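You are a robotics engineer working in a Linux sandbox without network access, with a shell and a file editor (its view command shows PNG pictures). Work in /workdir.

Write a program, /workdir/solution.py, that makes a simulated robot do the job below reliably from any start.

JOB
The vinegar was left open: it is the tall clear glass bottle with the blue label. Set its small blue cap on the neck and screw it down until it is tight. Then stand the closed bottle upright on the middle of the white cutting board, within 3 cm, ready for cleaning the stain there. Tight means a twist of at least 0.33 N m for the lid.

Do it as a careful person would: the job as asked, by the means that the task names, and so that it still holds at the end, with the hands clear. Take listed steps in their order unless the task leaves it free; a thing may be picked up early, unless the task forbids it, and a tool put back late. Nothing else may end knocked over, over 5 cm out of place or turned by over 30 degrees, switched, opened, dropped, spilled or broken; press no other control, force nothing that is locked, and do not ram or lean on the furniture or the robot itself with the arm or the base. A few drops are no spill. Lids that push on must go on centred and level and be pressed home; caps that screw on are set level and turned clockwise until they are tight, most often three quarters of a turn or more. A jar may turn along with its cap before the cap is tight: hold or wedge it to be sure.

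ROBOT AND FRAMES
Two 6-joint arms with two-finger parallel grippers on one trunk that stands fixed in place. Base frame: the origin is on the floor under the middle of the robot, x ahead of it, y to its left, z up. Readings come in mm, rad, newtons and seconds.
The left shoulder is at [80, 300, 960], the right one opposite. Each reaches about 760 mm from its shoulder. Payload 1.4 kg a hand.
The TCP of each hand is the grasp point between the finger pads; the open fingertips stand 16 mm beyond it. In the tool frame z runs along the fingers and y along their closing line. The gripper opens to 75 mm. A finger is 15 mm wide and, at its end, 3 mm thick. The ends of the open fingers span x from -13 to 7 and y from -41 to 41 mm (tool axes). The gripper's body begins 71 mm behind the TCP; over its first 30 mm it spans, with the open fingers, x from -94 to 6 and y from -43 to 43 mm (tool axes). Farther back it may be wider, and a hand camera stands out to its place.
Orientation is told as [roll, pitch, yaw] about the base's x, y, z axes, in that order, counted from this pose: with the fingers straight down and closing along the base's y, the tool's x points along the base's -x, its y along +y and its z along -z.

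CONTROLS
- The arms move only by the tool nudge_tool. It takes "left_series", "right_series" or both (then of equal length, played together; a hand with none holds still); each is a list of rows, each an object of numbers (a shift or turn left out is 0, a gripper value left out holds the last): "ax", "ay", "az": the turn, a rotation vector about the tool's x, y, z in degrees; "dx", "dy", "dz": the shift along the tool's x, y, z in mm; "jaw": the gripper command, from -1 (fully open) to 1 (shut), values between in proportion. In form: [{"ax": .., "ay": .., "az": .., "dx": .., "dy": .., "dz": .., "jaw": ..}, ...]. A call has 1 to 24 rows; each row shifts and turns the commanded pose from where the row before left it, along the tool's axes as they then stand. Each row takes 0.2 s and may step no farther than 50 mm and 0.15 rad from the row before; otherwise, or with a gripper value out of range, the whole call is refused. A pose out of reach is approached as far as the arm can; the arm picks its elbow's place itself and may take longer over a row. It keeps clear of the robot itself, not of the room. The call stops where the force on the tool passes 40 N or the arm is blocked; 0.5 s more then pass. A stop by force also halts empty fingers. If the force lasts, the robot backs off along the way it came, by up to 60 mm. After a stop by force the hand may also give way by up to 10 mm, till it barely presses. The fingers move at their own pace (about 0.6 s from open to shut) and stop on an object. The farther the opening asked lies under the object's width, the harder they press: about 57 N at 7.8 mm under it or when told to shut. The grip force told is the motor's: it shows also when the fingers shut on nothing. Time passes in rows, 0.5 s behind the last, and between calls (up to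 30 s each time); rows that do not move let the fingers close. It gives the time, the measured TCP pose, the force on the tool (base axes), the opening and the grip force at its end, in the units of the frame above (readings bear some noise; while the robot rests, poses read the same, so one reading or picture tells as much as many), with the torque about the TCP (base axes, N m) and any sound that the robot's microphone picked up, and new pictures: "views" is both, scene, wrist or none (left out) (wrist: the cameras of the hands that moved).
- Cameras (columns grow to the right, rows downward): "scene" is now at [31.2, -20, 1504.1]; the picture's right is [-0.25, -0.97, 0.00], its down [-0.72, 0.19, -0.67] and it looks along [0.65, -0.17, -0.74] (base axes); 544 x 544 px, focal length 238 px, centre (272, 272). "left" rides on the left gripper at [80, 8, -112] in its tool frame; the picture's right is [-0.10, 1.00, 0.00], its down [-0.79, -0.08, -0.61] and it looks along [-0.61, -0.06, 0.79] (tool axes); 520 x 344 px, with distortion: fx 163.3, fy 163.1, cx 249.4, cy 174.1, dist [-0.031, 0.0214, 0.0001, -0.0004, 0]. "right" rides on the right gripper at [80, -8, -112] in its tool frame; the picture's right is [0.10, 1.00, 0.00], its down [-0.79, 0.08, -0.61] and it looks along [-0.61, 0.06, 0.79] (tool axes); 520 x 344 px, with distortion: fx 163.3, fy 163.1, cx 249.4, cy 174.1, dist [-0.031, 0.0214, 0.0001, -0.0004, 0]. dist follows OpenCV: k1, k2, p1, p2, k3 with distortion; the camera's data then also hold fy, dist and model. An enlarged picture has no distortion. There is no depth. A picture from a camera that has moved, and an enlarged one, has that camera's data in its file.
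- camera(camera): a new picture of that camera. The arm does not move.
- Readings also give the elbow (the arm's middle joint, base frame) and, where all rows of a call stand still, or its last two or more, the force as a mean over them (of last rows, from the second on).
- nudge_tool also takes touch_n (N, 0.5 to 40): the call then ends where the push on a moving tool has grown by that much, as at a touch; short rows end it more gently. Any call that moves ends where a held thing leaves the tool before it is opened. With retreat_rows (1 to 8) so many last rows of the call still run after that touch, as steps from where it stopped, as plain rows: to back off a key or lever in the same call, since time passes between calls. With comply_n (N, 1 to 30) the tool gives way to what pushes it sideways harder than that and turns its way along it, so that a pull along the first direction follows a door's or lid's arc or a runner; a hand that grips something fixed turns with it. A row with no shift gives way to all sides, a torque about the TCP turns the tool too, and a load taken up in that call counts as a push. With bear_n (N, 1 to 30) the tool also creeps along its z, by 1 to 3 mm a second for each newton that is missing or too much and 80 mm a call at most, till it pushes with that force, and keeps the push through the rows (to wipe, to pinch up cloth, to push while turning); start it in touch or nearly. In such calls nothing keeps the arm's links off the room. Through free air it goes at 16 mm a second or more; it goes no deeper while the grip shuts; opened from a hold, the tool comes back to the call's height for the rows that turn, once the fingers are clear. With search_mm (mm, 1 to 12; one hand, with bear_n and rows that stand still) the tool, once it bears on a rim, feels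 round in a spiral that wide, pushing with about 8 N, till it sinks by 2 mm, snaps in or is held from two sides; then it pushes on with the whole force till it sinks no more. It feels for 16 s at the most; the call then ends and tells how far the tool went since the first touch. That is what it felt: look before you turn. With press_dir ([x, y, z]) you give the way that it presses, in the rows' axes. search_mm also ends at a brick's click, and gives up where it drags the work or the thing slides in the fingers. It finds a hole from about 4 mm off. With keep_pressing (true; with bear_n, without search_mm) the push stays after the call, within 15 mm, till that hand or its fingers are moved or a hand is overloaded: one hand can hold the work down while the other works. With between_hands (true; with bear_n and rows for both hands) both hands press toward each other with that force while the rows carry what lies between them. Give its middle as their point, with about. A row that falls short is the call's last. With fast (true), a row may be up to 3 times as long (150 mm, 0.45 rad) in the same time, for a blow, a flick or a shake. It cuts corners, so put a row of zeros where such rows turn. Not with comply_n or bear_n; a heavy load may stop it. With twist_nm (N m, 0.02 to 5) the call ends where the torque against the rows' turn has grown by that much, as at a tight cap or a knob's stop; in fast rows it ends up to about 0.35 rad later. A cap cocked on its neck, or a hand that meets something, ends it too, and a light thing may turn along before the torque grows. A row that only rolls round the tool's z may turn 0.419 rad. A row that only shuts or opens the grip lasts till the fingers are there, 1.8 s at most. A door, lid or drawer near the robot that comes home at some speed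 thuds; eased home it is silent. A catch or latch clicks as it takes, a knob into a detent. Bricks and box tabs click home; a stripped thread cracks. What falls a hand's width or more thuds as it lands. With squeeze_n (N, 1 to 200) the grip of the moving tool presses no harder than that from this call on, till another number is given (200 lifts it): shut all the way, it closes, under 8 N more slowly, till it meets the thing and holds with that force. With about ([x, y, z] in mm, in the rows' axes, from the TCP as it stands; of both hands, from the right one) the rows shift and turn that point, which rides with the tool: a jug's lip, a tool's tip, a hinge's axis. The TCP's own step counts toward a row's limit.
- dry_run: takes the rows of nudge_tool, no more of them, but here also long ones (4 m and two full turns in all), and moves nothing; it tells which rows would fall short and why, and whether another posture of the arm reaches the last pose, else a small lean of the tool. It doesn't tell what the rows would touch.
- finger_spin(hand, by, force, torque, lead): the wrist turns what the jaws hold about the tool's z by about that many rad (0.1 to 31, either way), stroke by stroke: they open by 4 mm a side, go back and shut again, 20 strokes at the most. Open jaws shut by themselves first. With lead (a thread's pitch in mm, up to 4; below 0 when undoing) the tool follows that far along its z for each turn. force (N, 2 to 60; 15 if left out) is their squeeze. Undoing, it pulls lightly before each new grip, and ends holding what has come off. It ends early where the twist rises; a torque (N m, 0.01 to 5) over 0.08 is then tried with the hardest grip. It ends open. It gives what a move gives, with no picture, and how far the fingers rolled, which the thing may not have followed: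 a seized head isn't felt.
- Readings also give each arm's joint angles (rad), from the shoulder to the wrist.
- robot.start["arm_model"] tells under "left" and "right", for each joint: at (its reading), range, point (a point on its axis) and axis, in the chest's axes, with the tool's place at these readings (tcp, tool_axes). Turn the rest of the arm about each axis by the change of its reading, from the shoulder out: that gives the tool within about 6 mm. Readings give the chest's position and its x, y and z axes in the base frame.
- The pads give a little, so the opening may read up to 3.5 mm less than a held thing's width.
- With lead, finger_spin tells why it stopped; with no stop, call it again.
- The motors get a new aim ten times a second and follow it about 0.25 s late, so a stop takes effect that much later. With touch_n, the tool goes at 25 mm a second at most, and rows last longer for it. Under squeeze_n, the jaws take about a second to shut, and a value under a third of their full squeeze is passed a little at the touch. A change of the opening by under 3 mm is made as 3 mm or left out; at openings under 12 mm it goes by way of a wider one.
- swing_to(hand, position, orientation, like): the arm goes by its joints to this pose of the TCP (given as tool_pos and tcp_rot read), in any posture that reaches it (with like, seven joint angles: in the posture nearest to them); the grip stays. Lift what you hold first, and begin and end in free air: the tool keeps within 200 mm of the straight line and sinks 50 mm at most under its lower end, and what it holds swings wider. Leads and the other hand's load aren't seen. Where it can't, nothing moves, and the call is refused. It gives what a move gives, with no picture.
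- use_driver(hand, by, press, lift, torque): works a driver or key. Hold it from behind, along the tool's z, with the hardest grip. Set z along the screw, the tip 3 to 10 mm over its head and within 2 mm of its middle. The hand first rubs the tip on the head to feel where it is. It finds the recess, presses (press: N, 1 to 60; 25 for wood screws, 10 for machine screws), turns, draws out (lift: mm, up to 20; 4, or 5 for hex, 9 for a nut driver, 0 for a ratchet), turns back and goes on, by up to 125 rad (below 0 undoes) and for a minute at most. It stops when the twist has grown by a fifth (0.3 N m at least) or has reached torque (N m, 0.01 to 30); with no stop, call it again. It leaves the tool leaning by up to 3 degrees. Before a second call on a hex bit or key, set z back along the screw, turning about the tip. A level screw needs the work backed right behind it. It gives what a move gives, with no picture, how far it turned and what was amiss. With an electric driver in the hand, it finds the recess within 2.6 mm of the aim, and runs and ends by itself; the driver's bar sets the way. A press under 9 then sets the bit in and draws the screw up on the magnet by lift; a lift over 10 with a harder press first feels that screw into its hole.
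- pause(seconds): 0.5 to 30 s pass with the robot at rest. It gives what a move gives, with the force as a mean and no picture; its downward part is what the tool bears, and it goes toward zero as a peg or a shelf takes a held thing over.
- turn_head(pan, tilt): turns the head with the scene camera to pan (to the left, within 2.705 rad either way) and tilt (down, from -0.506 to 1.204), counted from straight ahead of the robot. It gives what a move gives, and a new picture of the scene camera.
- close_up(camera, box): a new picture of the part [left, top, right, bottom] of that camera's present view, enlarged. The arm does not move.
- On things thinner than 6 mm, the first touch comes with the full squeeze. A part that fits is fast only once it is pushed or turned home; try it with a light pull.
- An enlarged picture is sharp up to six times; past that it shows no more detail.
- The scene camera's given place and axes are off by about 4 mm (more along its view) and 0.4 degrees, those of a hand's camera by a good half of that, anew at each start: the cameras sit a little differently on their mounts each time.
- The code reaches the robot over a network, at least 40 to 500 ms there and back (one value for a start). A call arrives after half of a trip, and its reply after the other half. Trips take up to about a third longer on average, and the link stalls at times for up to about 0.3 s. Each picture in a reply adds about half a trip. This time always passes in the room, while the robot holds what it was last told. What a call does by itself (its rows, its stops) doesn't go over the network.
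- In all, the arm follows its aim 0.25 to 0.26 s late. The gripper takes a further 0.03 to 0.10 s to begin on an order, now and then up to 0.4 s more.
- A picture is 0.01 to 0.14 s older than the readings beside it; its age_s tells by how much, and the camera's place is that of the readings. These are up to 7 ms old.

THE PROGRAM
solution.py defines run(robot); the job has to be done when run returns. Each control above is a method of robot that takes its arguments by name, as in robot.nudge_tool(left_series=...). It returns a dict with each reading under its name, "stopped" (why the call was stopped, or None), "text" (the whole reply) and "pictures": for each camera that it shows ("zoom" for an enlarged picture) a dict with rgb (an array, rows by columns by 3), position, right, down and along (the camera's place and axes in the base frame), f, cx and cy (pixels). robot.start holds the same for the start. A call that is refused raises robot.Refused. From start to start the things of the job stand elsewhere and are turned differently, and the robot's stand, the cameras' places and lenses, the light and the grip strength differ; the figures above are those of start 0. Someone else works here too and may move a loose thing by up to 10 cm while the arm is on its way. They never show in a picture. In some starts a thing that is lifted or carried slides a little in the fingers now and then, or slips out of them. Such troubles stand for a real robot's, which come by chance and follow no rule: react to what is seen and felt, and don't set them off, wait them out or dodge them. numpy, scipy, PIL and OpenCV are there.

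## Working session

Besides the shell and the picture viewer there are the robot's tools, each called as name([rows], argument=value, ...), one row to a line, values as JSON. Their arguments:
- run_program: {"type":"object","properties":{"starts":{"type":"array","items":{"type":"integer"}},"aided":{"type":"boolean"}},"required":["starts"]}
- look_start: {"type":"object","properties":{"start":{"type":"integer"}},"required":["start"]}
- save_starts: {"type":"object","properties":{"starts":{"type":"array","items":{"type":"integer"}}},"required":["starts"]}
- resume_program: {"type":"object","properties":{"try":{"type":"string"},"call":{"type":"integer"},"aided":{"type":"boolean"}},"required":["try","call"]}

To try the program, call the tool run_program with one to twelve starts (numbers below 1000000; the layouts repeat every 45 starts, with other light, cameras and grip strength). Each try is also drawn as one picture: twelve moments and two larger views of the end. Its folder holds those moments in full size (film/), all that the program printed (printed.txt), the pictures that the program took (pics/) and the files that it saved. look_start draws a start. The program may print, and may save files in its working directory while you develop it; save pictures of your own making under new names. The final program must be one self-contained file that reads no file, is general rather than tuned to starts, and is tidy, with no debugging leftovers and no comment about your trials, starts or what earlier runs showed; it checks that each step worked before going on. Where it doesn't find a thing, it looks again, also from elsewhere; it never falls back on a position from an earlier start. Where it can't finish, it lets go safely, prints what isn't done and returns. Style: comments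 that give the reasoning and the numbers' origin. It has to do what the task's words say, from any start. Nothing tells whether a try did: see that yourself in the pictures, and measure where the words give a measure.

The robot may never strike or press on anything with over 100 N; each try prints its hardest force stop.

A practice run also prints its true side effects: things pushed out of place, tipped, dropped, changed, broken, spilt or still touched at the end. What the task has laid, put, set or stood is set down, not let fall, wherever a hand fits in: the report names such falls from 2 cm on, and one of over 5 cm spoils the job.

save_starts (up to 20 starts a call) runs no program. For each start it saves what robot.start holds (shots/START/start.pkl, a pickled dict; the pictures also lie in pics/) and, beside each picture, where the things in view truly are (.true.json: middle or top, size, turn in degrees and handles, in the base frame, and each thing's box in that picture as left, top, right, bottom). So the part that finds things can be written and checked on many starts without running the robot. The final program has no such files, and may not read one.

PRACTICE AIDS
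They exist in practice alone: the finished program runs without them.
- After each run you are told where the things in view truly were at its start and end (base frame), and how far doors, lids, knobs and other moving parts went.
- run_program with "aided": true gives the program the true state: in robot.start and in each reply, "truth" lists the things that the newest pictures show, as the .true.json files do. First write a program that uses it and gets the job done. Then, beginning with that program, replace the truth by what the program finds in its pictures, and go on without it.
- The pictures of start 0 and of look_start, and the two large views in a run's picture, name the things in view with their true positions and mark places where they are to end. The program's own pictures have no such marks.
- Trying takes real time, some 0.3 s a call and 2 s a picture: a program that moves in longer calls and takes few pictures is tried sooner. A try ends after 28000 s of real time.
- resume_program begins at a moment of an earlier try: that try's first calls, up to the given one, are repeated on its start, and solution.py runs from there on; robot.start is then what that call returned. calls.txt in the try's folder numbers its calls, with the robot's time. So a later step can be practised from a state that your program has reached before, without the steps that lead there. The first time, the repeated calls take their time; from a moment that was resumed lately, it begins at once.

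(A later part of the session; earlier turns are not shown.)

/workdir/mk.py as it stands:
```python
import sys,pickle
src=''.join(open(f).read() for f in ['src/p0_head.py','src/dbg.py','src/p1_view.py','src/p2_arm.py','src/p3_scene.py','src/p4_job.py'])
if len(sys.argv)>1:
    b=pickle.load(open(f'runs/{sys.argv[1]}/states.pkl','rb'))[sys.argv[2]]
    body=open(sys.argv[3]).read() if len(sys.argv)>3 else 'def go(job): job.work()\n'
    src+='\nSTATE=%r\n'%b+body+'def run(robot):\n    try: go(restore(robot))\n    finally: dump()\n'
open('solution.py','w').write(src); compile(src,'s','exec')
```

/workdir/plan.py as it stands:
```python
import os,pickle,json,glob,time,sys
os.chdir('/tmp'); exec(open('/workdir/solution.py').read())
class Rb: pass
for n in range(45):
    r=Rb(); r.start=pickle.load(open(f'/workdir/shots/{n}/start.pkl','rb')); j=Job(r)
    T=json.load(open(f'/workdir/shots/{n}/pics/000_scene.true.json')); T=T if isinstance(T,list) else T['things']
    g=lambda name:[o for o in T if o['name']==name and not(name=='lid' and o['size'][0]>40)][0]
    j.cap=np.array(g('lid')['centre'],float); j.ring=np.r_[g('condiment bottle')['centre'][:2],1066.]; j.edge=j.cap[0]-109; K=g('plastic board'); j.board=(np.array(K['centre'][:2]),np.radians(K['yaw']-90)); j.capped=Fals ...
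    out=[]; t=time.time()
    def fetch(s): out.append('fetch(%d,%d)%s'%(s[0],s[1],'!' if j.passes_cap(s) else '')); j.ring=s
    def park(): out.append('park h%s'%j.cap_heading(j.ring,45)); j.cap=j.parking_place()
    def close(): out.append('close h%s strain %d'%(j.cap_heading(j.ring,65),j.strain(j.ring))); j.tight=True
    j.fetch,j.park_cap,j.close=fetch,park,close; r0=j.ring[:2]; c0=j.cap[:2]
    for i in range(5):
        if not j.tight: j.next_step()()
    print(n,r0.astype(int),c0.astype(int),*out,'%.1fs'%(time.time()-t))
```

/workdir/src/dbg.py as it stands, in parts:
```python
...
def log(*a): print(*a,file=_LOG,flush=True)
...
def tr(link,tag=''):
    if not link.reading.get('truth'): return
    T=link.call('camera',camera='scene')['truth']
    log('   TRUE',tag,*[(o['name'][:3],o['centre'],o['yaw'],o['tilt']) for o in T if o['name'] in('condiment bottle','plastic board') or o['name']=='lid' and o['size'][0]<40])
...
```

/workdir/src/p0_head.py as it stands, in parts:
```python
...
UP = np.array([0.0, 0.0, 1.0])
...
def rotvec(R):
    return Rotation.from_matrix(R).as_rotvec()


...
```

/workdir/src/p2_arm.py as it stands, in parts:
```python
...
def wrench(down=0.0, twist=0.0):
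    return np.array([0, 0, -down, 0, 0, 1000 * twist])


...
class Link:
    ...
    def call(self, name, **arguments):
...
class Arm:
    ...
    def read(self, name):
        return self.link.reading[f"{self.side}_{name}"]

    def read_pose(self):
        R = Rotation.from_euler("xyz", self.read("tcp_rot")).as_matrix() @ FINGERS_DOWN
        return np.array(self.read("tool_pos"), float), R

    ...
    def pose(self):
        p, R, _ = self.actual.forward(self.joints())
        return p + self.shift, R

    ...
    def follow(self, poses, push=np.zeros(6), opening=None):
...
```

```bash
cd /workdir && python3 mk.py && wc -l solution.py && python3 plan.py | head -60
```

```text
1016 solution.py
0 [748   0] [620 130] fetch(567,28) close h-10 strain -36 0.0s
1 [546  32] [570 180] close h0 strain -57 0.0s
2 [600  72] [620 180] close h0 strain -26 0.0s
3 [718  47] [670 230] fetch(617,84) close h0 strain -14 0.0s
4 [540  31] [570 130] close h-10 strain -61 0.0s
5 [666  70] [670 180] park h-20 fetch(617,84) close h-5 strain -14 0.0s
6 [520  38] [570 180] close h0 strain -82 0.0s
7 [675  30] [620 180] fetch(591,76) close h-5 strain -35 0.0s
8 [692 127] [620 180] fetch(591,84) close h-10 strain -36 0.0s
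9 [699  90] [620 180] fetch(591,84) close h-10 strain -36 0.0s
10 [659 157] [570 180] fetch(581,100) close h-10 strain -35 0.0s
11 [598 112] [620 230] close h0 strain -14 0.0s
12 [713  36] [620 130] fetch(575,20) close h-5 strain -25 0.0s
13 [667  35] [570 180] fetch(589,76) close h0 strain -37 0.0s
14 [719  34] [620 130] fetch(575,20) close h-5 strain -25 0.0s
15 [534 102] [570 180] park h-85 close h-5 strain -70 0.0s
16 [710  73] [620 130] fetch(567,20) close h-5 strain -33 0.0s
17 [636  47] [570 130] fetch(573,44) close h-10 strain -38 0.0s
18 [706 101] [620 130] fetch(567,4) close h0 strain -24 0.0s
19 [629 121] [570 230] fetch(581,100) close h0 strain -35 0.0s
20 [646  63] [570 180] fetch(589,76) close h0 strain -37 0.0s
21 [694 125] [620 180] fetch(591,84) close h-10 strain -36 0.0s
22 [657  46] [620 180] fetch(591,76) close h-5 strain -35 0.0s
23 [600  53] [570 180] close h0 strain -18 0.0s
24 [749  60] [670 130] park h-10 fetch(617,84) close h-5 strain -14 0.0s
25 [564  53] [620 180] close h0 strain -50 0.0s
26 [704  56] [670 180] park h-10 fetch(617,84) close h-5 strain -14 0.0s
27 [754  22] [670 130] park h-10 fetch(617,84) close h-5 strain -14 0.0s
28 [603  33] [670 180] close h0 strain -6 0.0s
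29 [692 113] [620 230] fetch(591,84) close h0 strain -36 0.0s
30 [669 110] [620 180] fetch(591,84) close h-10 strain -36 0.0s
31 [696 150] [620 180] park h-10 fetch(567,124) close h0 strain -31 0.0s
32 [651  37] [570 130] fetch(573,44) close h-10 strain -38 0.0s
33 [666  46] [620 180] fetch(591,76) close h-5 strain -35 0.0s
34 [552 111] [570 180] park h-85 close h-5 strain -50 0.0s
35 [698  28] [620 180] fetch(591,76) close h-5 strain -35 0.0s
36 [594  91] [620 230] close h0 strain -30 0.0s
37 [645  29] [620 130] fetch(567,20) close h-5 strain -32 0.0s
38 [678  65] [620 230] fetch(591,76) close h0 strain -35 0.0s
39 [655 120] [570 180] fetch(589,84) close h0 strain -38 0.0s
40 [646  90] [620 230] fetch(591,84) close h0 strain -36 0.0s
41 [712  71] [620 180] fetch(591,76) close h-5 strain -35 0.0s
42 [629  73] [620 180] fetch(591,76) close h-5 strain -35 0.0s
43 [597  69] [620 180] close h0 strain -27 0.0s
44 [701 128] [620 180] fetch(591,84) close h-10 strain -36 0.0s
```

run_program(starts=[2], aided=true)

```text
start 2: the program crashed; ended at 204 s after 168 calls; force stops 0; side effects: vinegar bottle is still touched; picture: runs/015_start2/film.png
truly, at the start (base frame, mm): condiment bottle middle [600.0, 72.0, 966.0], turned -57.0 degrees; board top [626.0, -203.0, 861.0], turned 108.0 degrees; plastic board middle [626.0, -203.0, 855.0], turned 108.0 degrees; lid middle [620.0, 180.0, 859.0], turned -90.0 degrees
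truly, at the end (base frame, mm): condiment bottle middle [598.0, 70.0, 967.0], turned -58.0 degrees; lid middle [598.0, 69.0, 1078.0], turned 3.0 degrees; mug middle [860.0, -20.0, 897.0], turned 110.0 degrees; plastic board middle [626.0, -203.0, 855.0], turned 108.0 degrees; teaspoon middle [940.0, 40.0, 857.0], turned -5.0 degrees; tumbler middle [1000.0, -30.0, 896.0], turned -90.0 degrees; lunch plate middle [900.0, -220.0, 862.0], turned -90.0 degrees; lid middle [1035.0, 90.0, 949.0], turned -70.0 degrees; emptied jam jar middle [1035.0, 90.0, 901.0], turned -70.0 degrees
truly, parts that move: top drawer unit drawer slides from 0 (shut) to 663 (open) mm: 0 at the start, 0 to 0 on the way, 0 at the end; kettle switch turns from 0 (shut) to 14 (open) degrees: 0 at the start, 0 to 0 on the way, 0 at the end; right pot cupboard door turns from 0 (shut) to 108 (open) degrees: 0 at the start, 0 to 0 on the way, 0 at the end
Traceback (most recent call last):
  File "solution.py", line 998, in work
    self.next_step()()
    ~~~~~~~~~~~~~~~~^^
  File "solution.py", line 778, in deliver
    self.carry(self.right, goal - self.ring, goal[2] - self.ring[2] + 18, self.right.bearing(goal) + 10 - heading)
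    ~~~~~~~~~~^^^^^^^^^^^^^^^^^^^^^^^^^^^^^^^^^^^^^^^^^^^^^^^^^^^^^^^^^^^^^^^^^^^^^^^^^^^^^^^^^^^^^^^^^^^^^^^^^^^^
  File "solution.py", line 731, in carry
    sag = -arm.move(top, R, step=12)[2]
           ~~~~~~~~^^^^^^^^^^^^^^^^^
  File "solution.py", line 427, in move
    self.follow(self.line(p, R, step), **options)
    ~~~~~~~~~~~^^^^^^^^^^^^^^^^^^^^^^^^^^^^^^^^^^
  File "solution.py", line 416, in follow
    raise Setback(f"the {self.side} hand was stopped: {stopped}")
<run_path>.Setback: the right hand was stopped: stopped in row 4 (right hand): the arm was blocked; the commanded pose is now the measured one

During handling of the above exception, another exception occurred:

Traceback (most recent call last):
  File "solution.py", line 1014, in run
    job.work()
    ~~~~~~~~^^
  File "solution.py", line 1002, in work
    ck(self, 'setback')  # DBG
    ~~^^^^^^^^^^^^^^^^^
  File "solution.py", line 39, in ck
    STATES[str(job.link.calls)]=pickle.dumps(dict(calls=job.link.calls,left=arm(job.left),right=arm(job.right),job={k:v for k,v in job.__dict__.items() if k not in('link','left','right')}))
                                ~~~~~~~~~~~~^^^^^^^^^^^^^^^^^^^^^^^^^^^^^^^^^^^^^^^^^^^^^^^^^^^^^^^^^^^^^^^^^^^^^^^^^^^^^^^^^^^^^^^^^^^^^^^^^^^^^^^^^^^^^^^^^^^^^^^^^^^^^^^^^^^^^^^^^^^^^^^^^
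_pickle.PicklingError: Can't pickle <class '<run_path>.Arm'>: import of module '<run_path>' failed
```

```bash
cd /workdir && cut -c1-230 runs/015_start2/log.txt
```

```text
cal left [-0.85 -1.42  3.97] [-0.2  -0.07 -0.07 -1.29 -0.85  3.73]
2 2s l [358. 300. 969.] h0 l15 e [-2.1  0.  -0.8] a [ 0.   0.2 -0.1] ld 0.0 Fz 0.5 Tz 0.04 o 75.0  
3 6s l [ 399.  240. 1021.] h-20 l70 e [-1.2  0.2  1.3] a [ 0.2 -0.4 -0.1] ld 0.0 Fz 0.3 Tz 0.08 o 75.0  
cal left [0.31 0.3  0.42] [-0.47 -0.06 -0.06 -1.12 -0.73  3.51]
5 9s l [320. 400. 977.] h10 l35 e [ 0.3  0.3 -2.5] a [-0.1  0.4 -0.2] ld 0.0 Fz -0.6 Tz -0.05 o 75.0  
cal left [-0.35 -0.2   0.05] [-0.47 -0.06 -0.06 -1.15 -0.84  3.59]
cal right [-0.67  1.92  0.53] [ 0.03  0.09  0.09  1.71  0.67 -0.5 ]
8 12s r [ 361. -299.  970.] h0 l15 e [1.1 0.7 0.1] a [ 0.1 -0.1 -0.1] ld 0.0 Fz 2.8 Tz -0.02 o 75.0  
9 16s r [ 400. -240. 1021.] h20 l70 e [-0.3  0.3  1.2] a [-0.1 -0.1  0.1] ld 0.0 Fz 2.6 Tz 0.0 o 75.0  
cal right [ 0.31  0.62 -0.36] [ 0.16  0.1   0.1   1.91  0.81 -0.14]
11 19s r [ 271. -500.  978.] h-9 l35 e [ 0.8 -0.1 -2.3] a [0.5 0.1 0.1] ld 0.0 Fz -1.8 Tz -0.02 o 75.0  
cal right [ 0.93 -0.04  0.35] [ 0.26  0.11  0.11  2.08  0.64 -0.03]
  bottle scores [np.float64(0.53), np.float64(0.1), np.float64(0.06), np.float64(0.09), np.float64(0.1), np.float64(0.12), np.float64(0.07), np.float64(0.1)]
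  cap scores [np.float64(0.73), np.float64(0.57), np.float64(0.2), np.float64(0.16)]
  board score 0.42
SURVEY edge 512.0 board (array([ 630.17, -209.95]), np.float64(0.3141592653589793)) ring [ 598.5   65.5 1066. ] capped False cap [621. 172. 859.]
   TRUE survey ('con', [600.0, 72.0, 966.0], -57.0, 0) ('lid', [620.0, 180.0, 859.0], -90.0, 0)
== CK close call 16
17 28s r [576. -68. 988.] h80 l70 e [ 0.7 -0.2  0.5] a [-0.3 -0.  -0.4] ld 0.0 Fz -1.2 Tz -0.05 o 75.0  
cal right [-0.67  0.27 -0.03] [0.35 0.12 0.12 2.15 0.83 0.05]
  fit 0 ring [ 590.63   79.85 1068.42] [-7.87 14.35  2.42] [0. 0.] 0.64 [0.93 1.   1.   1.  ]
20 30s r [585. -12. 988.] h80 l70 e [0.1 1.4 0.5] a [ 0.2 -0.3  0. ] ld 0.0 Fz -2.0 Tz 0.03 o 75.0  
  fit 1 ring [ 598.46   62.13 1064.57] [-0.04 -3.37 -1.43] [0. 0.] 0.67 [0.86 1.   0.5  1.  ]
23 32s r [589.   8. 938.] h80 l70 e [ 0.2 -0.3 -0. ] a [ 0.1 -0.2  0.3] ld 0.0 Fz 2.5 Tz 0.07 o 75.0  
24 35s r [600.  67. 939.] h80 l70 e [ 0.7 -0.8  1.4] a [ 0.1 -0.6  0.1] ld 0.0 Fz -1.0 Tz 0.08 o 75.0  
grip right 63.5 56.0 [599.4  67.5 939.4] 
26 37s r [600.  67. 940.] h80 l70 e [ 0.6 -0.7  0.6] a [-0.  -0.  -0.1] ld 0.0 Fz 0.0 Tz -0.04 o 63.5  
   TRUE took bottle ('con', [601.0, 72.0, 967.0], -57.0, 0) ('lid', [620.0, 180.0, 859.0], -90.0, 0) ('pla', [626.0, -203.0, 855.0], 108.0, 0)
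28 40s l [490. 185. 974.] h-5 l65 e [ 0.5  1.1 -0.9] a [ 0.   0.  -0.1] ld 0.0 Fz 1.0 Tz -0.01 o 52.1  
cal left [0.3  0.21 0.43] [-0.63 -0.06 -0.06 -1.08 -0.82  3.47]
30 42s l [578. 176. 959.] h-5 l65 e [-0.7  0.7 -1. ] a [0.2 0.1 0. ] ld 0.0 Fz -0.6 Tz 0.11 o 52.1  
  fit 2 cap [634.68 178.71 862.17] [13.68  6.71  3.17] [0. 0.] 0.75 [1. 1. 1. 1.]
33 44s l [613. 174. 900.] h-5 l65 e [-0.7  0.9 -0.1] a [0.2 0.1 0.2] ld 0.0 Fz 1.2 Tz 0.07 o 52.1  
  fit 3 cap [620.95 172.16 859.08] [-0.05  0.16  0.08] [0. 0.] 0.64 [0.71 1.   0.86 1.  ]
36 46s l [619. 172. 886.] h-5 l65 e [-0.3  0.2  0.5] a [-0.1 -0.1  0.2] ld 0.0 Fz 1.5 Tz 0.01 o 52.1  
37 47s l [618. 171. 864.] h-5 l65 e [-1.4 -1.1 -0.7] a [ 0.1  0.3 -0.3] ld 0.0 Fz 2.2 Tz -0.01 o 52.1  
grip left 30.1 27.2 [617.5 171.4 863.2] 
39 51s l [613. 172. 893.] h-5 l65 e [-0.8 -0.4 -2.2] a [-0.   0.2 -0.1] ld 0.0 Fz -2.6 Tz -0.06 o 30.1  
  fit 4 cap [616.81 169.19 888.1 ] [ 0.24 -2.74 -0.62] [-0.67  0.09] 0.60 [1.   0.7  0.93 0.8 ]
  held [2.67 0.   5.54] cam [0.   2.71 0.  ]
   TRUE picked ('con', [601.0, 72.0, 967.0], -57.0, 0) ('lid', [615.0, 179.0, 888.0], -89.0, 0) ('pla', [626.0, -203.0, 855.0], 108.0, 0)
  span 80 15 -55
43 54s l [ 569.  176. 1115.] h-5 l64 e [ 0.8 -0.4 -0.7] a [-0.1  0.4 -0. ] ld 0.0 Fz -2.7 Tz -0.03 o 30.1  
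44 56s l [ 579.   68. 1122.] h-8 l72 e [-0.6 -0.5 -0.4] a [-0.2  0.2 -0.2] ld 0.0 Fz -1.8 Tz -0.07 o 30.1  
cal left [ 0.58 -0.09 -0.02] [-0.76 -0.06 -0.06 -1.05 -0.86  3.31]
  fit 5 ring [ 603.25   66.11 1067.31] [4.75 0.61 1.31] [0. 0.] 0.73 [1.   1.   0.93 1.  ]
47 57s l [ 590.   66. 1104.] h-8 l72 e [ 0.2 -0.7 -3. ] a [ 0.1  0.4 -0.2] ld 0.0 Fz -1.6 Tz 0.09 o 30.1  
  fit 6 cap [ 594.65   65.62 1100.16] [-0.07  0.24  0.69] [-8.58  1.24] 0.66 [1.  0.8 1.  0.7]
  held [2.05 0.   5.23] cam [0.   2.48 0.  ]
  fit 7 ring [ 598.66   68.4  1066.06] [0.16 2.9  0.06] [0. 0.] 0.76 [1.   1.   0.93 1.  ]
51 59s l [ 590.   66. 1103.] h-8 l71 e [-0.  -0.4 -0.9] a [ 0.  -0.  -0.1] ld 0.0 Fz -0.1 Tz 0.04 o 30.1  
   TRUE above ('con', [601.0, 72.0, 967.0], -57.0, 0) ('lid', [596.0, 73.0, 1099.0], -92.0, 6) ('pla', [626.0, -203.0, 855.0], 108.0, 0)
53 61s l [ 590.   66. 1096.] h-8 l71 e [-0.3 -0.8  1.4] a [-0.1 -0.3 -0.1] ld 0.0 Fz 3.4 Tz 0.0 o 30.1  
54 64s l [ 595.   65. 1085.] h-8 l70 e [-2.4 -0.4 -6.9] a [ 0.6  1.3 -0. ] ld 0.0 Fz -1.4 Tz 0.06 o 30.1  
55 67s l [ 596.   65. 1084.] h-8 l63 e [ 0.7 -0.8 -2. ] a [-0.1  0.2  0.2] ld 0.0 Fz -1.6 Tz -0.02 o 30.1  
  fit 8 cap [ 597.67   64.94 1078.62] [-1.54  0.28 -0.83] [ 0.57 -0.37] 0.72 [1.  0.9 1.  0.7]
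  held [3.49 0.   4.21] cam [0.   2.41 0.  ]
  fit 9 ring [ 598.09   64.69 1063.92] [-0.41 -0.81 -2.08] [0. 0.] 0.76 [1.   1.   0.93 1.  ]
  seated? [-0.44  0.18 14.7 ] 0.6790126605192548
   TRUE seated ('con', [601.0, 72.0, 967.0], -57.0, 0) ('lid', [601.0, 72.0, 1081.0], -92.0, 0) ('pla', [626.0, -203.0, 855.0], 108.0, 0)
== CK seated call 59
60 70s l [ 595.   64. 1084.] h-18 l64 e [-0.3 -1.1  0.3] a [-0.  -0.2  0. ] ld 0.0 Fz 6.2 Tz 0.06 o 30.1  
  twist -18 0.06
61 71s l [ 595.   64. 1083.] h-28 l63 e [-0.4 -1.4 -0.2] a [ 0.   0.1 -0.1] ld 0.0 Fz 3.9 Tz 0.06 o 30.1  
  twist -28 0.03
62 73s l [ 595.   64. 1083.] h-38 l63 e [-0.8 -1.1 -0.7] a [ 0.2  0.2 -0.2] ld 0.0 Fz -2.3 Tz 0.12 o 30.1  
  twist -38 0.06
63 74s l [ 594.   63. 1083.] h-48 l63 e [-1.3 -1.4 -0.5] a [ 0.3  0.  -0.3] ld 0.0 Fz 4.0 Tz 0.09 o 30.1  
  twist -48 0.06
64 76s l [ 593.   63. 1083.] h-55 l63 e [-1.3 -0.9 -1. ] a [ 0.4  0.1 -0.3] ld 0.0 Fz -2.5 Tz 0.12 o 30.1  
  twist -55 0.04
65 77s l [ 594.   63. 1084.] h-55 l63 e [ 0.1 -0.3  0.9] a [ 0.  -0.3 -0.1] ld 0.0 Fz -3.7 Tz 0.03 o 30.1  
open left 48.0 [ 593.4   62.2 1083.3] 
   TRUE stroke ('con', [601.0, 73.0, 967.0], -57.0, 0) ('lid', [601.0, 73.0, 1080.0], -139.0, 0) ('pla', [626.0, -203.0, 855.0], 108.0, 0)
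68 81s l [ 593.   60. 1086.] h14 l64 e [-0.2 -0.6  2.6] a [-0.1 -0.1 -0.3] ld 0.0 Fz -0.2 Tz -0.05 o 48.0  
  fit 10 screwed_cap [ 597.1    65.83 1078.98] [1.89 4.45 0.35] [0. 0.] 0.74 [1.   0.93 1.  ]
71 83s l [ 597.   65. 1078.] h15 l64 e [ 0.6 -1.  -5.1] a [ 0.3  0.7 -0.2] ld 0.0 Fz 3.6 Tz 0.04 o 48.0  
72 84s l [ 597.   64. 1080.] h15 l65 e [ 0.5 -1.2 -2.8] a [ 0.   0.3 -0.1] ld 0.3 Fz -2.5 Tz -0.05 o 48.0  
73 85s l [ 597.   65. 1082.] h15 l65 e [ 0.7 -0.9 -1.4] a [-0.1  0.1 -0.2] ld 0.5 Fz -1.0 Tz -0.02 o 48.0  
grip left 29.8 33.5 [ 597.1   67.8 1084.7] 
75 88s l [ 597.   67. 1084.] h5 l65 e [-0.5 -0.8 -0.5] a [-0.2 -0.3  0.2] ld 0.5 Fz 2.7 Tz 0.07 o 29.8  
  twist 5 0.06
76 89s l [ 597.   65. 1084.] h-5 l65 e [ 0.  -1.6 -0.6] a [-0.1 -0.1 -0.1] ld 0.5 Fz 4.6 Tz 0.1 o 29.8  
  twist -5 0.08
77 91s l [ 597.   65. 1084.] h-15 l65 e [-0.1 -1.4 -0.4] a [-0.1 -0.   0.1] ld 0.5 Fz 3.9 Tz 0.08 o 29.8  
  twist -15 0.06
78 92s l [ 597.   64. 1084.] h-25 l65 e [-0.1 -1.2 -0.5] a [ 0.1 -0.3  0. ] ld 0.5 Fz 0.4 Tz 0.09 o 29.8  
  twist -25 0.08
79 94s l [ 596.   63. 1083.] h-35 l65 e [-0.9 -1.6 -1.5] a [ 0.2 -0.1 -0.3] ld 0.5 Fz -0.2 Tz 0.12 o 29.8  
  twist -35 0.06
80 95s l [ 595.   62. 1083.] h-45 l65 e [-0.7 -1.2 -1.3] a [ 0.3 -0.  -0.2] ld 0.5 Fz -0.2 Tz 0.12 o 29.8  
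  twist -45 0.04
81 97s l [ 594.   61. 1083.] h-55 l65 e [-1.3 -1.4 -1.7] a [ 0.6 -0.3 -0.3] ld 0.5 Fz 0.0 Tz 0.12 o 29.8  
  twist -55 0.02
82 98s l [ 594.   60. 1084.] h-55 l65 e [-0.1 -0.8  1.5] a [ 0.1 -0.4 -0.3] ld 0.5 Fz 0.0 Tz -0.02 o 29.8  
open left 47.7 [ 595.3   60.4 1085.5] 
   TRUE stroke ('con', [601.0, 72.0, 967.0], -57.0, 0) ('lid', [601.0, 73.0, 1079.0], 150.0, 0) ('pla', [626.0, -203.0, 855.0], 108.0, 0)
85 102s l [ 595.   63. 1090.] h15 l66 e [-0.2  0.5  5.2] a [-0.2 -0.8 -0. ] ld 0.5 Fz -2.9 Tz -0.11 o 47.7  
  fit 11 screwed_cap [ 597.45   65.52 1078.36] [ 2.97  3.32 -0.61] [0. 0.] 0.73 [1.  1.  0.9]
88 104s l [ 597.   65. 1079.] h15 l65 e [ 0.8  0.1 -3. ] a [-0.  -0.  -0.1] ld 0.5 Fz -6.1 Tz 0.03 o 47.7  
89 105s l [ 597.   63. 1084.] h15 l65 e [ 0.  -2.3  2.1] a [-0.2 -0.5 -0. ] ld 0.6 Fz -5.3 Tz -0.09 o 47.7  
90 106s l [ 597.   65. 1080.] h15 l65 e [ 0.5 -0.  -2.8] a [0.1 0.  0. ] ld 0.5 Fz -1.4 Tz 0.02 o 47.7  
91 106s l [ 597.   64. 1085.] h15 l65 e [ 0.6 -0.8  2.9] a [-0.5 -0.5  0.2] ld 0.7 Fz -5.1 Tz -0.12 o 47.7  
grip left 29.8 33.2 [ 597.3   66.2 1086.5] 
93 110s l [ 598.   66. 1086.] h5 l65 e [ 0.8  0.3 -0.7] a [-0.1 -0.3  0.5] ld 0.5 Fz 2.5 Tz 0.06 o 29.8  
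  twist 5 0.02
94 111s l [ 598.   65. 1086.] h-5 l65 e [ 0.4 -0.9 -0.4] a [-0.2 -0.1  0.1] ld 0.5 Fz 5.5 Tz 0.12 o 29.8  
  twist -5 0.01
95 113s l [ 598.   64. 1086.] h-15 l65 e [ 0.3 -1.7 -0.7] a [-0.1  0.1 -0.2] ld 0.5 Fz 4.5 Tz 0.1 o 29.8  
  twist -15 0.04
96 114s l [ 598.   63. 1085.] h-25 l65 e [-0.4 -1.3 -1.1] a [-0.1  0.   0. ] ld 0.5 Fz 0.3 Tz 0.06 o 29.8  
  twist -25 0.07
97 116s l [ 597.   62. 1085.] h-35 l64 e [-1.  -1.5 -1.9] a [ 0.2  0.5 -0.4] ld 0.5 Fz -0.2 Tz 0.1 o 29.8  
  twist -35 0.06
98 117s l [ 596.   61. 1084.] h-45 l64 e [-1.2 -1.5 -2.2] a [ 0.4  0.4 -0.2] ld 0.5 Fz 0.2 Tz 0.12 o 29.8  
  twist -45 0.06
99 119s l [ 595.   61. 1085.] h-56 l65 e [-1.8 -1.4 -2. ] a [ 0.3  0.2 -0.6] ld 0.5 Fz 0.3 Tz 0.07 o 29.8  
  twist -55 0.01
100 120s l [ 595.   60. 1086.] h-56 l65 e [-0.  -1.1  1. ] a [-0.  -0.2 -0.2] ld 0.5 Fz -1.7 Tz -0.02 o 29.8  
open left 47.7 [ 594.9   60.1 1087.2] 
   TRUE stroke ('con', [601.0, 73.0, 967.0], -57.0, 0) ('lid', [601.0, 73.0, 1078.0], 79.0, 0) ('pla', [626.0, -203.0, 855.0], 108.0, 0)
103 124s l [ 596.   61. 1091.] h15 l66 e [-0.2 -0.3  4.5] a [-0.6 -0.7 -0.1] ld 0.5 Fz -5.6 Tz -0.08 o 47.7  
  fit 12 screwed_cap [ 597.53   65.68 1078.18] [ 1.99  4.26 -0.18] [0. 0.] 0.75 [1. 1. 1.]
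106 125s l [ 596.   64. 1085.] h15 l66 e [-0.2 -1.1  2.8] a [-0.4 -0.7 -0.2] ld 0.5 Fz 3.0 Tz 0.04 o 47.7  
107 126s l [ 596.   66. 1085.] h15 l65 e [-0.5  0.6  2.7] a [-0.3 -0.3  0.1] ld 0.3 Fz -1.8 Tz 0.0 o 47.7  
108 127s l [ 596.   65. 1084.] h15 l65 e [-0.3 -0.1  2.3] a [-0.2 -0.2 -0.2] ld 0.2 Fz -1.1 Tz -0.02 o 47.7  
grip left 30.1 33.4 [ 596.6   67.6 1082.8] 
110 131s l [ 596.   67. 1082.] h5 l65 e [-0.4 -0.7 -0.5] a [0.2 0.2 0.3] ld 0.2 Fz 4.5 Tz 0.09 o 30.1  
  twist 5 0.03
111 132s l [ 596.   66. 1082.] h-5 l65 e [-0.2 -1.5 -0.5] a [ 0.3 -0.3 -0.2] ld 0.2 Fz 4.4 Tz 0.09 o 30.1  
  twist -5 0.07
112 134s l [ 596.   65. 1082.] h-15 l65 e [-0.1 -1.5 -0.7] a [ 0.3 -0.4 -0.4] ld 0.2 Fz 1.7 Tz 0.1 o 30.1  
  twist -15 0.05
113 135s l [ 596.   64. 1082.] h-25 l65 e [ 0.  -1.4 -0.5] a [ 0.3 -0.4  0.1] ld 0.2 Fz -0.1 Tz 0.12 o 30.1  
  twist -25 0.11
114 137s l [ 596.   64. 1082.] h-35 l65 e [-0.7 -1.1 -1.3] a [ 0.6  0.  -0.3] ld 0.2 Fz 0.5 Tz 0.11 o 30.1  
  twist -35 0.04
115 138s l [ 595.   63. 1081.] h-45 l65 e [-0.5 -1.3 -1.4] a [ 0.7 -0.1  0.2] ld 0.2 Fz 1.0 Tz 0.33 o 30.1  
  twist -45 0.21
116 140s l [ 596.   63. 1081.] h-54 l64 e [ 0.3 -0.6 -1.8] a [0.6 0.2 0.9] ld 0.2 Fz -0.3 Tz 0.53 o 30.1  
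  twist -55 0.40
117 141s l [ 596.   63. 1083.] h-54 l65 e [-0.1 -0.2  1.5] a [-0.2 -0.3  0. ] ld 0.2 Fz 5.2 Tz 0.16 o 30.1  
open left 48.0 [ 595.6   62.5 1082. ] 
   TRUE stroke ('con', [602.0, 73.0, 967.0], -57.0, 0) ('lid', [602.0, 73.0, 1078.0], 11.0, 0) ('pla', [626.0, -203.0, 855.0], 108.0, 0)
120 145s l [ 594.   64. 1085.] h15 l65 e [-1.6  1.1  1.7] a [-0.1 -0.1 -0.2] ld 0.2 Fz -5.1 Tz -0.1 o 48.0  
  fit 13 screwed_cap [ 598.48   66.37 1077.13] [ 2.41  3.47 -1.07] [0. 0.] 0.72 [1.   0.93 0.9 ]
123 147s l [ 599.   65. 1084.] h15 l65 e [ 1.3 -1.3  3.3] a [-0.3 -0.6 -0.1] ld 0.2 Fz -4.4 Tz 0.07 o 48.0  
124 148s l [ 596.   66. 1073.] h15 l64 e [-1.9 -0.1 -7.9] a [ 0.5  0.7 -0.1] ld -0.0 Fz 3.2 Tz 0.01 o 48.0  
125 148s l [ 598.   66. 1086.] h15 l65 e [ 0.4 -0.4  5. ] a [-0.3 -0.5  0. ] ld 0.5 Fz -3.1 Tz -0.05 o 48.0  
126 149s l [ 597.   65. 1082.] h15 l65 e [-0.3 -1.1  0.8] a [-0.1 -0.2 -0.1] ld 0.2 Fz 3.9 Tz -0.03 o 48.0  
grip left 29.8 32.8 [ 596.6   65.8 1081.6] 
128 153s l [ 598.   68. 1081.] h6 l66 e [ 1.4  1.5 -1. ] a [-0.6 -0.8  1.8] ld 0.2 Fz 7.2 Tz 0.61 o 29.4  
  twist 5 0.49
grip left 29.4 44.4 [ 598.1   68.  1080.2] 
130 155s r [600.  68. 939.] h80 l70 e [-0.8  1.7 -0.7] a [-0.1 -0.   0.1] ld 0.0 Fz 1.6 Tz -0.52 o 63.2  
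131 156s l [ 598.   66. 1080.] h3 l65 e [ 0.6 -1.2 -1.2] a [-0.5 -0.5  0.4] ld 0.2 Fz -0.1 Tz 0.71 o 29.4  
  twist 2 0.65
132 157s l [ 598.   65. 1081.] h3 l65 e [ 0.  -2.2 -0.8] a [-0.4 -0.5 -0.2] ld 0.2 Fz -0.5 Tz 0.21 o 29.4  
133 158s r [601.  67. 940.] h80 l70 e [0.2 0.1 0.5] a [ 0.2 -0.1  0. ] ld 0.0 Fz 1.6 Tz -0.35 o 63.2  
134 158s l [ 597.   65. 1081.] h4 l65 e [-0.1 -1.7 -0.7] a [-0.2 -0.2 -0.5] ld 0.2 Fz -0.4 Tz -0.25 o 29.4  
135 159s r [601.  66. 940.] h80 l70 e [ 0.1 -0.4 -0.2] a [ 0.1 -0.1  0. ] ld 0.0 Fz -1.1 Tz 0.04 o 63.2  
136 160s l [ 598.   65. 1081.] h4 l65 e [0.1 0.1 0.2] a [-0.  -0.2 -0.1] ld 0.2 Fz 1.8 Tz -0.04 o 29.4  
open left 47.4 [ 597.1   65.6 1080.6] 
   TRUE stroke ('con', [601.0, 73.0, 967.0], -57.0, 0) ('lid', [601.0, 73.0, 1078.0], 4.0, 0) ('pla', [626.0, -203.0, 855.0], 108.0, 0)
  fit 14 cap [ 598.43   65.32 1076.91] [-1.07 -1.61 -0.22] [0.54 0.6 ] 0.70 [0.93 1.   1.   1.  ]
  fit 15 ring [ 598.75   64.91 1065.2 ] [ 0.32 -0.41 -0.4 ] [0. 0.] 0.72 [1.   1.   0.93 1.  ]
  closed? [-0.32  0.41 11.7 ] [0.54 0.6 ]
open left 74.4 [ 597.4   65.5 1081.2] 
143 166s l [ 527.   61. 1090.] h4 l65 e [-0.2 -0.   0.7] a [-0.1 -0.1 -0.2] ld 0.2 Fz 3.1 Tz -0.05 o 74.4  
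144 167s l [ 457.   56. 1091.] h3 l66 e [-1.2 -0.4  1.6] a [-0.3 -0.4 -0.3] ld 0.2 Fz 3.9 Tz -0.08 o 74.4  
145 171s l [320. 401. 979.] h10 l35 e [-0.4  0.6 -0.7] a [-0.  -0.   0.2] ld 0.2 Fz -1.8 Tz 0.06 o 74.4  
open right 75.0 [601.2  66.3 940. ] 
147 175s r [589.  -3. 943.] h80 l70 e [-0.  -0.7 -5.2] a [-0.4  0.7 -0.2] ld 0.0 Fz -0.2 Tz -0.09 o 75.0  
148 176s r [577. -73. 986.] h80 l70 e [ 0.3 -1.  -3.8] a [-0.5  0.7 -0.2] ld 0.0 Fz -3.3 Tz -0.08 o 75.0  
149 182s r [ 270. -500.  977.] h-9 l35 e [ 0.1 -0.  -2.5] a [0.6 0.4 0. ] ld 0.0 Fz -1.5 Tz -0.04 o 75.0  
  bottle scores [np.float64(0.31), np.float64(0.14), np.float64(0.1), np.float64(0.07), np.float64(0.75), np.float64(0.11), np.float64(0.09), np.float64(0.09)]
  cap scores [np.float64(0.55), np.float64(0.02), np.float64(0.04), np.float64(0.13)]
  board score 0.41
  cap scores [np.float64(0.62), np.float64(0.27), np.float64(0.12), np.float64(0.05)]
SURVEY edge 512.0 board (array([ 630.17, -209.95]), np.float64(0.3141592653589793)) ring [ 600.    65.5 1066. ] capped True cap [604.5  73.5 859. ]
   TRUE survey ('con', [601.0, 73.0, 966.0], -57.0, 0) ('lid', [601.0, 73.0, 1078.0], 4.0, 0)
== CK deliver call 153
154 190s r [503. -29. 987.] h44 l70 e [ 0.3 -0.2 -1.4] a [ 0.1  0.2 -0.1] ld 0.0 Fz -0.8 Tz -0.06 o 75.0  
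cal right [-0.3  -1.01 -0.08] [ 0.21  0.11  0.11  2.06  0.81 -0.15]
  fit 16 screwed_cap [ 603.07   66.75 1078.69] [3.07 1.25 0.69] [0. 0.] 0.82 [1. 1. 1.]
157 192s r [543.   9. 988.] h44 l70 e [ 0.7 -0.5 -0.4] a [ 0.2 -0.1 -0. ] ld 0.0 Fz -0.7 Tz 0.05 o 75.0  
  fit 17 screwed_cap [ 600.09   64.63 1078.21] [ 0.09 -0.87  0.21] [0. 0.] 0.77 [1. 1. 1.]
160 194s r [559.  24. 937.] h44 l70 e [ 0.4 -0.7 -1. ] a [ 0.  -0.  -0.1] ld 0.0 Fz 0.9 Tz 0.07 o 75.0  
161 196s r [602.  66. 938.] h44 l70 e [ 1.  -1.2  0.1] a [ 0.1 -0.3  0.2] ld 0.0 Fz 0.1 Tz 0.07 o 75.0  
grip right 63.5 56.0 [601.8  66.6 937.8] 
163 199s r [602.  66. 938.] h44 l70 e [ 0.6 -0.6  0.5] a [-0.  -0.1 -0. ] ld 0.0 Fz 0.3 Tz -0.05 o 63.5  
   TRUE took bottle ('con', [602.0, 73.0, 967.0], -57.0, 0) ('lid', [602.0, 73.0, 1078.0], 3.0, 0) ('pla', [626.0, -203.0, 855.0], 108.0, 0)
165 200s r [599.  64. 940.] h44 l67 e [ -3.1  -2.3 -26.9] a [-1.7  2.5  0. ] ld 0.0 Fz -7.1 Tz 0.05 o 63.2  
166 202s r [599.  64. 941.] h44 l67 e [ -3.2  -2.2 -26.4] a [-1.8  2.5  0. ] ld 1.9 Fz -5.3 Tz 0.05 o 63.2  
STOP time_s: 204.0
left_tool_pos: [335.0, 411.2, 982.3]
left_tcp_rot: [0.047, -0.588, 0.1]
left_ft_force: [0.5, 0.6, 0.8]
left_torque: [0.01, 0.02, 0.03]
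left_opening: 74.4
left_gripper_force: 0.1
left_joint angles: [-0.419, -0.272, 0.0, 2.112, 0.724, 1.442, -0.267]
left_elbow: [12.8, 279.1, 1213.8]
right_tool_pos: [598.4, 76.6, 949.8]
right_tcp_rot: [0.02, -1.202, 0.758]
right_ft_force: [-1.4, 0.4, -0.6]
right_torque: [-0.01, -0.13, -0.01]
right_opening: 63.2
right_gripper_force: 55.5
right_joint angles: [0.564, 0.794, 0.0, 1.286, -0.134, 1.37, -0.07]
right_elbow: [235.9, -188.0, 1145.2]
right joints allow a turn about the tool's z of: [2.094, -1.92]
chest position: [0.1, -0.3, 960.0]
chest axes: [[1.0, 0.0, 0.0], [0.0, 1.0, 0.0], [0.0, 0.0, 1.0]]
head pan, tilt: [-0.051, 0.75]
stops so far: 1
stopped in row 4 (right hand): the arm was blocked; the commanded pose is now the measured one
SETBACK the right hand was stopped: stopped in row 4 (right hand): the arm was blocked; the commanded pose is now the measured one
   TRUE setback ('con', [598.0, 70.0, 967.0], -58.0, 0) ('lid', [598.0, 69.0, 1078.0], 3.0, 0) ('pla', [626.0, -203.0, 855.0], 108.0, 0)
```

View /workdir/runs/015_start2/film.png

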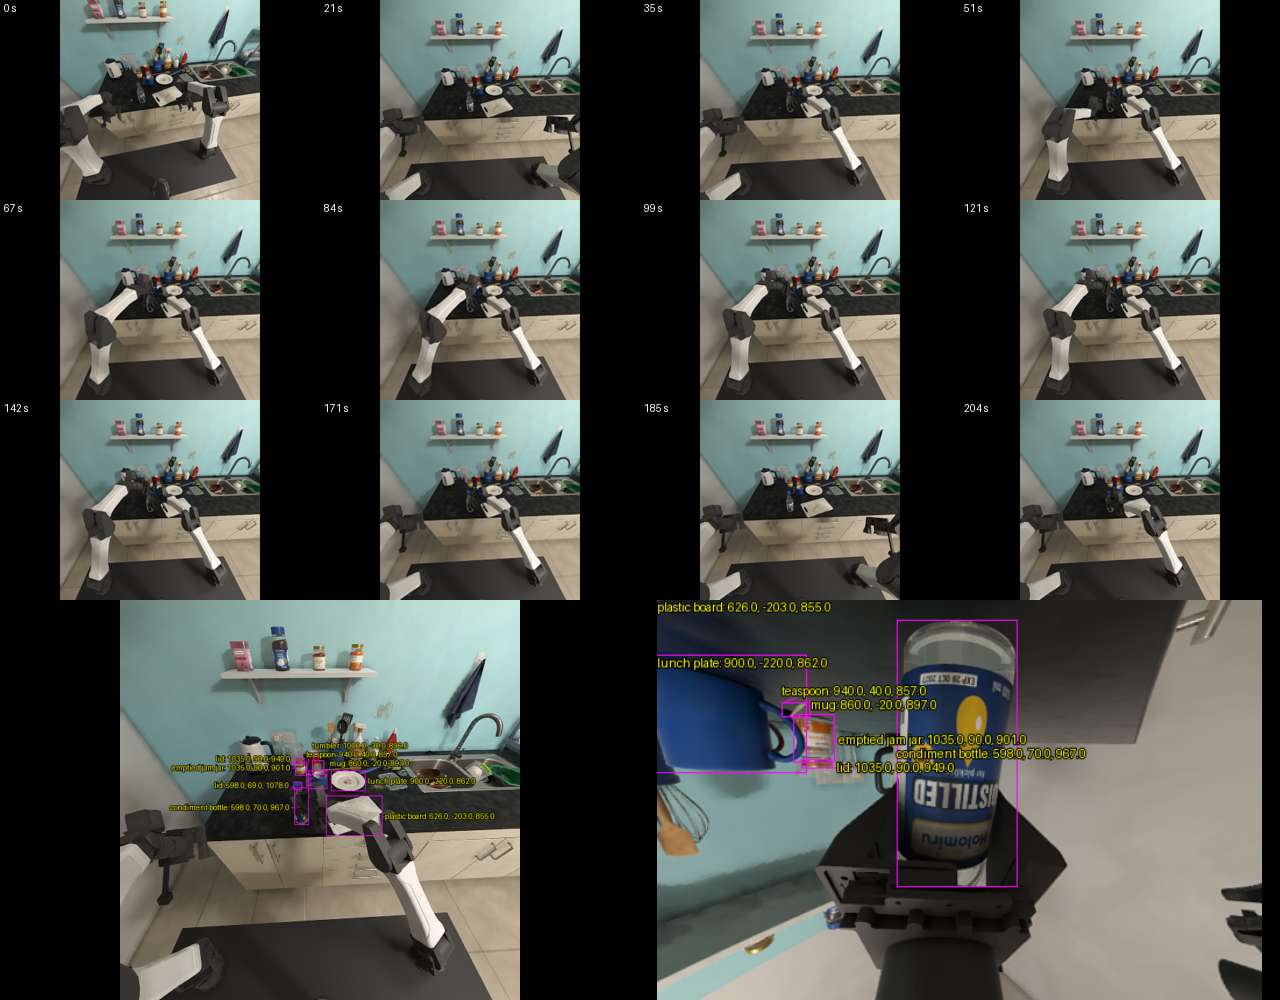

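```bash
cd /workdir && sed -i "s/if k not in('link','left','right')})/if k not in('link','left','right')}|{'lifted':None})/" src/dbg.py && grep -n "lifted" src/dbg.py | cut -c1-50; sed -n 160,170p runs/015_start2/calls.txt | cut -c1-400
cat > g1.py <<'E'
def go(job):
    a=job.right; L=job.link
    def show(tag):
        p,R=a.read_pose(); log(tag,L.reading['time_s'],p,'lean %.1f'%np.degrees(np.arccos(-R[2,2])),a.read('ft_force'),a.read('torque'),a.read('joint angles'),L.reading.get('stopped'))
    p0,R=a.read_pose(); show('start')
    up=R.T@UP
    for i in range(14):
        L.call('nudge_tool',right_series=[dict(zip(('dx','dy','dz'),map(float,up*5)))]*2); show(10*(i+1))
        if a.read_pose()[0][2]>p0[2]+25: break
    tr(L)
    for i in range(3):
        L.call('pause',seconds=2); show('pause')
    tr(L)
E
python3 mk.py 015_start2 153 g1.py
```

```text
19:    STATES[str(job.link.calls)]=pickle.dumps(di
160 194.0 s nudge_tool
161 196.3 s nudge_tool
162 197.8 s nudge_tool
163 198.7 s nudge_tool
164 198.9 s camera
165 200.5 s nudge_tool
166 202.0 s nudge_tool
167 204.0 s nudge_tool
168 204.2 s camera
```

resume_program(try="015_start2", call=164, aided=true)

```text
start 2: the program ran to its end; ended at 220 s after 16 calls; force stops 0; side effects: vinegar bottle is still touched; picture: runs/016_start2/film.png
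truly, at the start (base frame, mm): condiment bottle middle [600.0, 72.0, 966.0], turned -57.0 degrees; board top [626.0, -203.0, 861.0], turned 108.0 degrees; plastic board middle [626.0, -203.0, 855.0], turned 108.0 degrees; lid middle [620.0, 180.0, 859.0], turned -90.0 degrees
truly, at the end (base frame, mm): condiment bottle middle [589.0, 63.0, 1000.0], turned -58.0 degrees; board top [626.0, -203.0, 861.0], turned 108.0 degrees; lid middle [603.0, 72.0, 1110.0], turned 2.0 degrees; plastic board middle [626.0, -203.0, 855.0], turned 108.0 degrees; mug middle [860.0, -20.0, 897.0], turned 110.0 degrees; teaspoon middle [940.0, 40.0, 857.0], turned -5.0 degrees; tumbler middle [1000.0, -30.0, 896.0], turned -90.0 degrees; lunch plate middle [900.0, -220.0, 862.0], turned -90.0 degrees; lid middle [1035.0, 90.0, 949.0], turned -70.0 degrees
truly, parts that move: top drawer unit drawer slides from 0 (shut) to 663 (open) mm: 0 at the start, 0 to 0 on the way, 0 at the end; kettle switch turns from 0 (shut) to 14 (open) degrees: 0 at the start, 0 to 0 on the way, 0 at the end; right pot cupboard door turns from 0 (shut) to 108 (open) degrees: 0 at the start, 0 to 0 on the way, 0 at the end
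```

```bash
cd /workdir && cut -c1-230 runs/016*/log.txt
```

```text
start 198.9 [601.5  79.7 949.8] lean 72.4 [0.8, 0.1, 0.7] [0.01, -0.03, -0.03] [0.565, 0.798, 0.0, 1.333, -0.246, 1.37, -0.068] None
10 200.1 [601.4  79.8 950.6] lean 72.3 [-2.1, -1.0, -4.7] [0.21, -0.3, 0.01] [0.565, 0.796, 0.0, 1.333, -0.243, 1.37, -0.068] None
20 201.2 [600.   79.  951.1] lean 71.1 [-1.5, -0.6, -4.1] [0.26, -0.3, -0.01] [0.565, 0.794, 0.0, 1.314, -0.199, 1.37, -0.07] None
30 202.3 [598.9  78.  951.6] lean 69.7 [-0.6, -0.2, -4.7] [0.2, -0.3, 0.01] [0.565, 0.792, 0.0, 1.293, -0.154, 1.37, -0.07] None
40 203.4 [597.   77.1 951.8] lean 68.2 [-1.7, -1.2, -5.7] [0.21, -0.32, 0.08] [0.567, 0.792, 0.0, 1.271, -0.105, 1.372, -0.072] None
50 204.5 [595.3  75.5 952.4] lean 66.7 [-1.7, 0.6, -7.3] [0.21, -0.28, 0.04] [0.565, 0.791, 0.0, 1.25, -0.052, 1.37, -0.072] None
60 205.6 [592.9  74.  953.2] lean 65.2 [2.2, 0.7, -7.5] [0.21, -0.26, 0.06] [0.565, 0.789, 0.0, 1.229, -0.005, 1.372, -0.072] None
70 206.6 [590.   71.8 953.6] lean 63.4 [-1.1, -1.4, -8.7] [0.22, -0.22, 0.04] [0.565, 0.787, 0.0, 1.201, 0.058, 1.37, -0.072] None
80 207.7 [585.5  69.4 953.9] lean 61.1 [0.2, -1.0, -8.5] [0.15, -0.21, 0.07] [0.567, 0.787, 0.0, 1.173, 0.127, 1.372, -0.072] None
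90 208.8 [583.7  67.7 957.7] lean 59.8 [-10.6, -8.3, -10.0] [0.11, -0.16, 0.05] [0.565, 0.787, 0.0, 1.141, 0.182, 1.374, -0.072] None
100 209.9 [585.6  68.7 971. ] lean 60.4 [-2.2, -1.6, -9.3] [0.14, -0.19, 0.07] [0.565, 0.784, 0.0, 1.098, 0.216, 1.375, -0.072] None
110 211.0 [586.4  69.2 984.2] lean 60.6 [-7.5, -4.6, -10.1] [0.13, -0.17, 0.07] [0.567, 0.784, 0.0, 1.051, 0.262, 1.375, -0.072] None
   TRUE  ('con', [589.0, 63.0, 1000.0], -58.0, 9) ('lid', [603.0, 72.0, 1109.0], 2.0, 9) ('pla', [626.0, -203.0, 855.0], 108.0, 0)
pause 213.9 [586.5  69.3 984.6] lean 60.6 [-6.9, -4.4, -9.7] [0.15, -0.17, 0.06] [0.567, 0.784, 0.0, 1.049, 0.262, 1.375, -0.072] None
pause 216.6 [586.5  69.3 984.7] lean 60.7 [-5.8, -3.9, -9.2] [0.13, -0.17, 0.05] [0.567, 0.784, 0.0, 1.049, 0.262, 1.375, -0.072] None
pause 219.3 [586.6  69.5 984.6] lean 60.7 [-6.0, -3.6, -9.2] [0.14, -0.13, 0.1] [0.567, 0.784, 0.0, 1.049, 0.262, 1.375, -0.072] None
   TRUE  ('con', [589.0, 63.0, 1000.0], -58.0, 9) ('lid', [603.0, 72.0, 1110.0], 2.0, 9) ('pla', [626.0, -203.0, 855.0], 108.0, 0)
```

```bash
cd /workdir && cat > g1.py <<'E'
def go(job):
    a=job.right; L=job.link
    a.aim=a.read_pose()
    p,R=a.pose()
    def ramp(f0,f1,n):
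        try:
            a.follow([(p,R)]*n,push=[wrench(down=-d) for d in np.linspace(f0,f1,n+1)[1:]])
            log('ok',f0,f1,n,'gap',a.aim[0]-a.read_pose()[0], np.degrees(rotvec(a.aim[1]@a.read_pose()[1].T)))
            return True
        except Setback as s: log('FAIL',f0,f1,n,s); return False
    if ramp(0,6,24): ramp(6,0,14)
    if ramp(0,6,6): ramp(6,0,4)
    for k in range(3):
        if not ramp(2*k,2*k+2,3): break
    else: ramp(6,0,8)
    for k in range(6):
        if not ramp(k,k+1,2): break
    else: ramp(6,0,8)
    tr(L)
E
python3 mk.py 015_start2 153 g1.py
```

```text
(no output)
```

resume_program(try="015_start2", call=164, aided=true)

```text
start 2: the program ran to its end; ended at 224 s after 15 calls; force stops 0; side effects: vinegar bottle is still touched; picture: runs/017_start2/film.png
truly, at the start (base frame, mm): condiment bottle middle [600.0, 72.0, 966.0], turned -57.0 degrees; board top [626.0, -203.0, 861.0], turned 108.0 degrees; plastic board middle [626.0, -203.0, 855.0], turned 108.0 degrees; lid middle [620.0, 180.0, 859.0], turned -90.0 degrees
truly, at the end (base frame, mm): condiment bottle middle [602.0, 73.0, 967.0], turned -57.0 degrees; lid middle [602.0, 73.0, 1078.0], turned 3.0 degrees; mug middle [860.0, -20.0, 897.0], turned 110.0 degrees; plastic board middle [626.0, -203.0, 855.0], turned 108.0 degrees; teaspoon middle [940.0, 40.0, 857.0], turned -5.0 degrees; tumbler middle [1000.0, -30.0, 896.0], turned -90.0 degrees; lunch plate middle [900.0, -220.0, 862.0], turned -90.0 degrees; lid middle [1035.0, 90.0, 949.0], turned -70.0 degrees; emptied jam jar middle [1035.0, 90.0, 901.0], turned -70.0 degrees
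```

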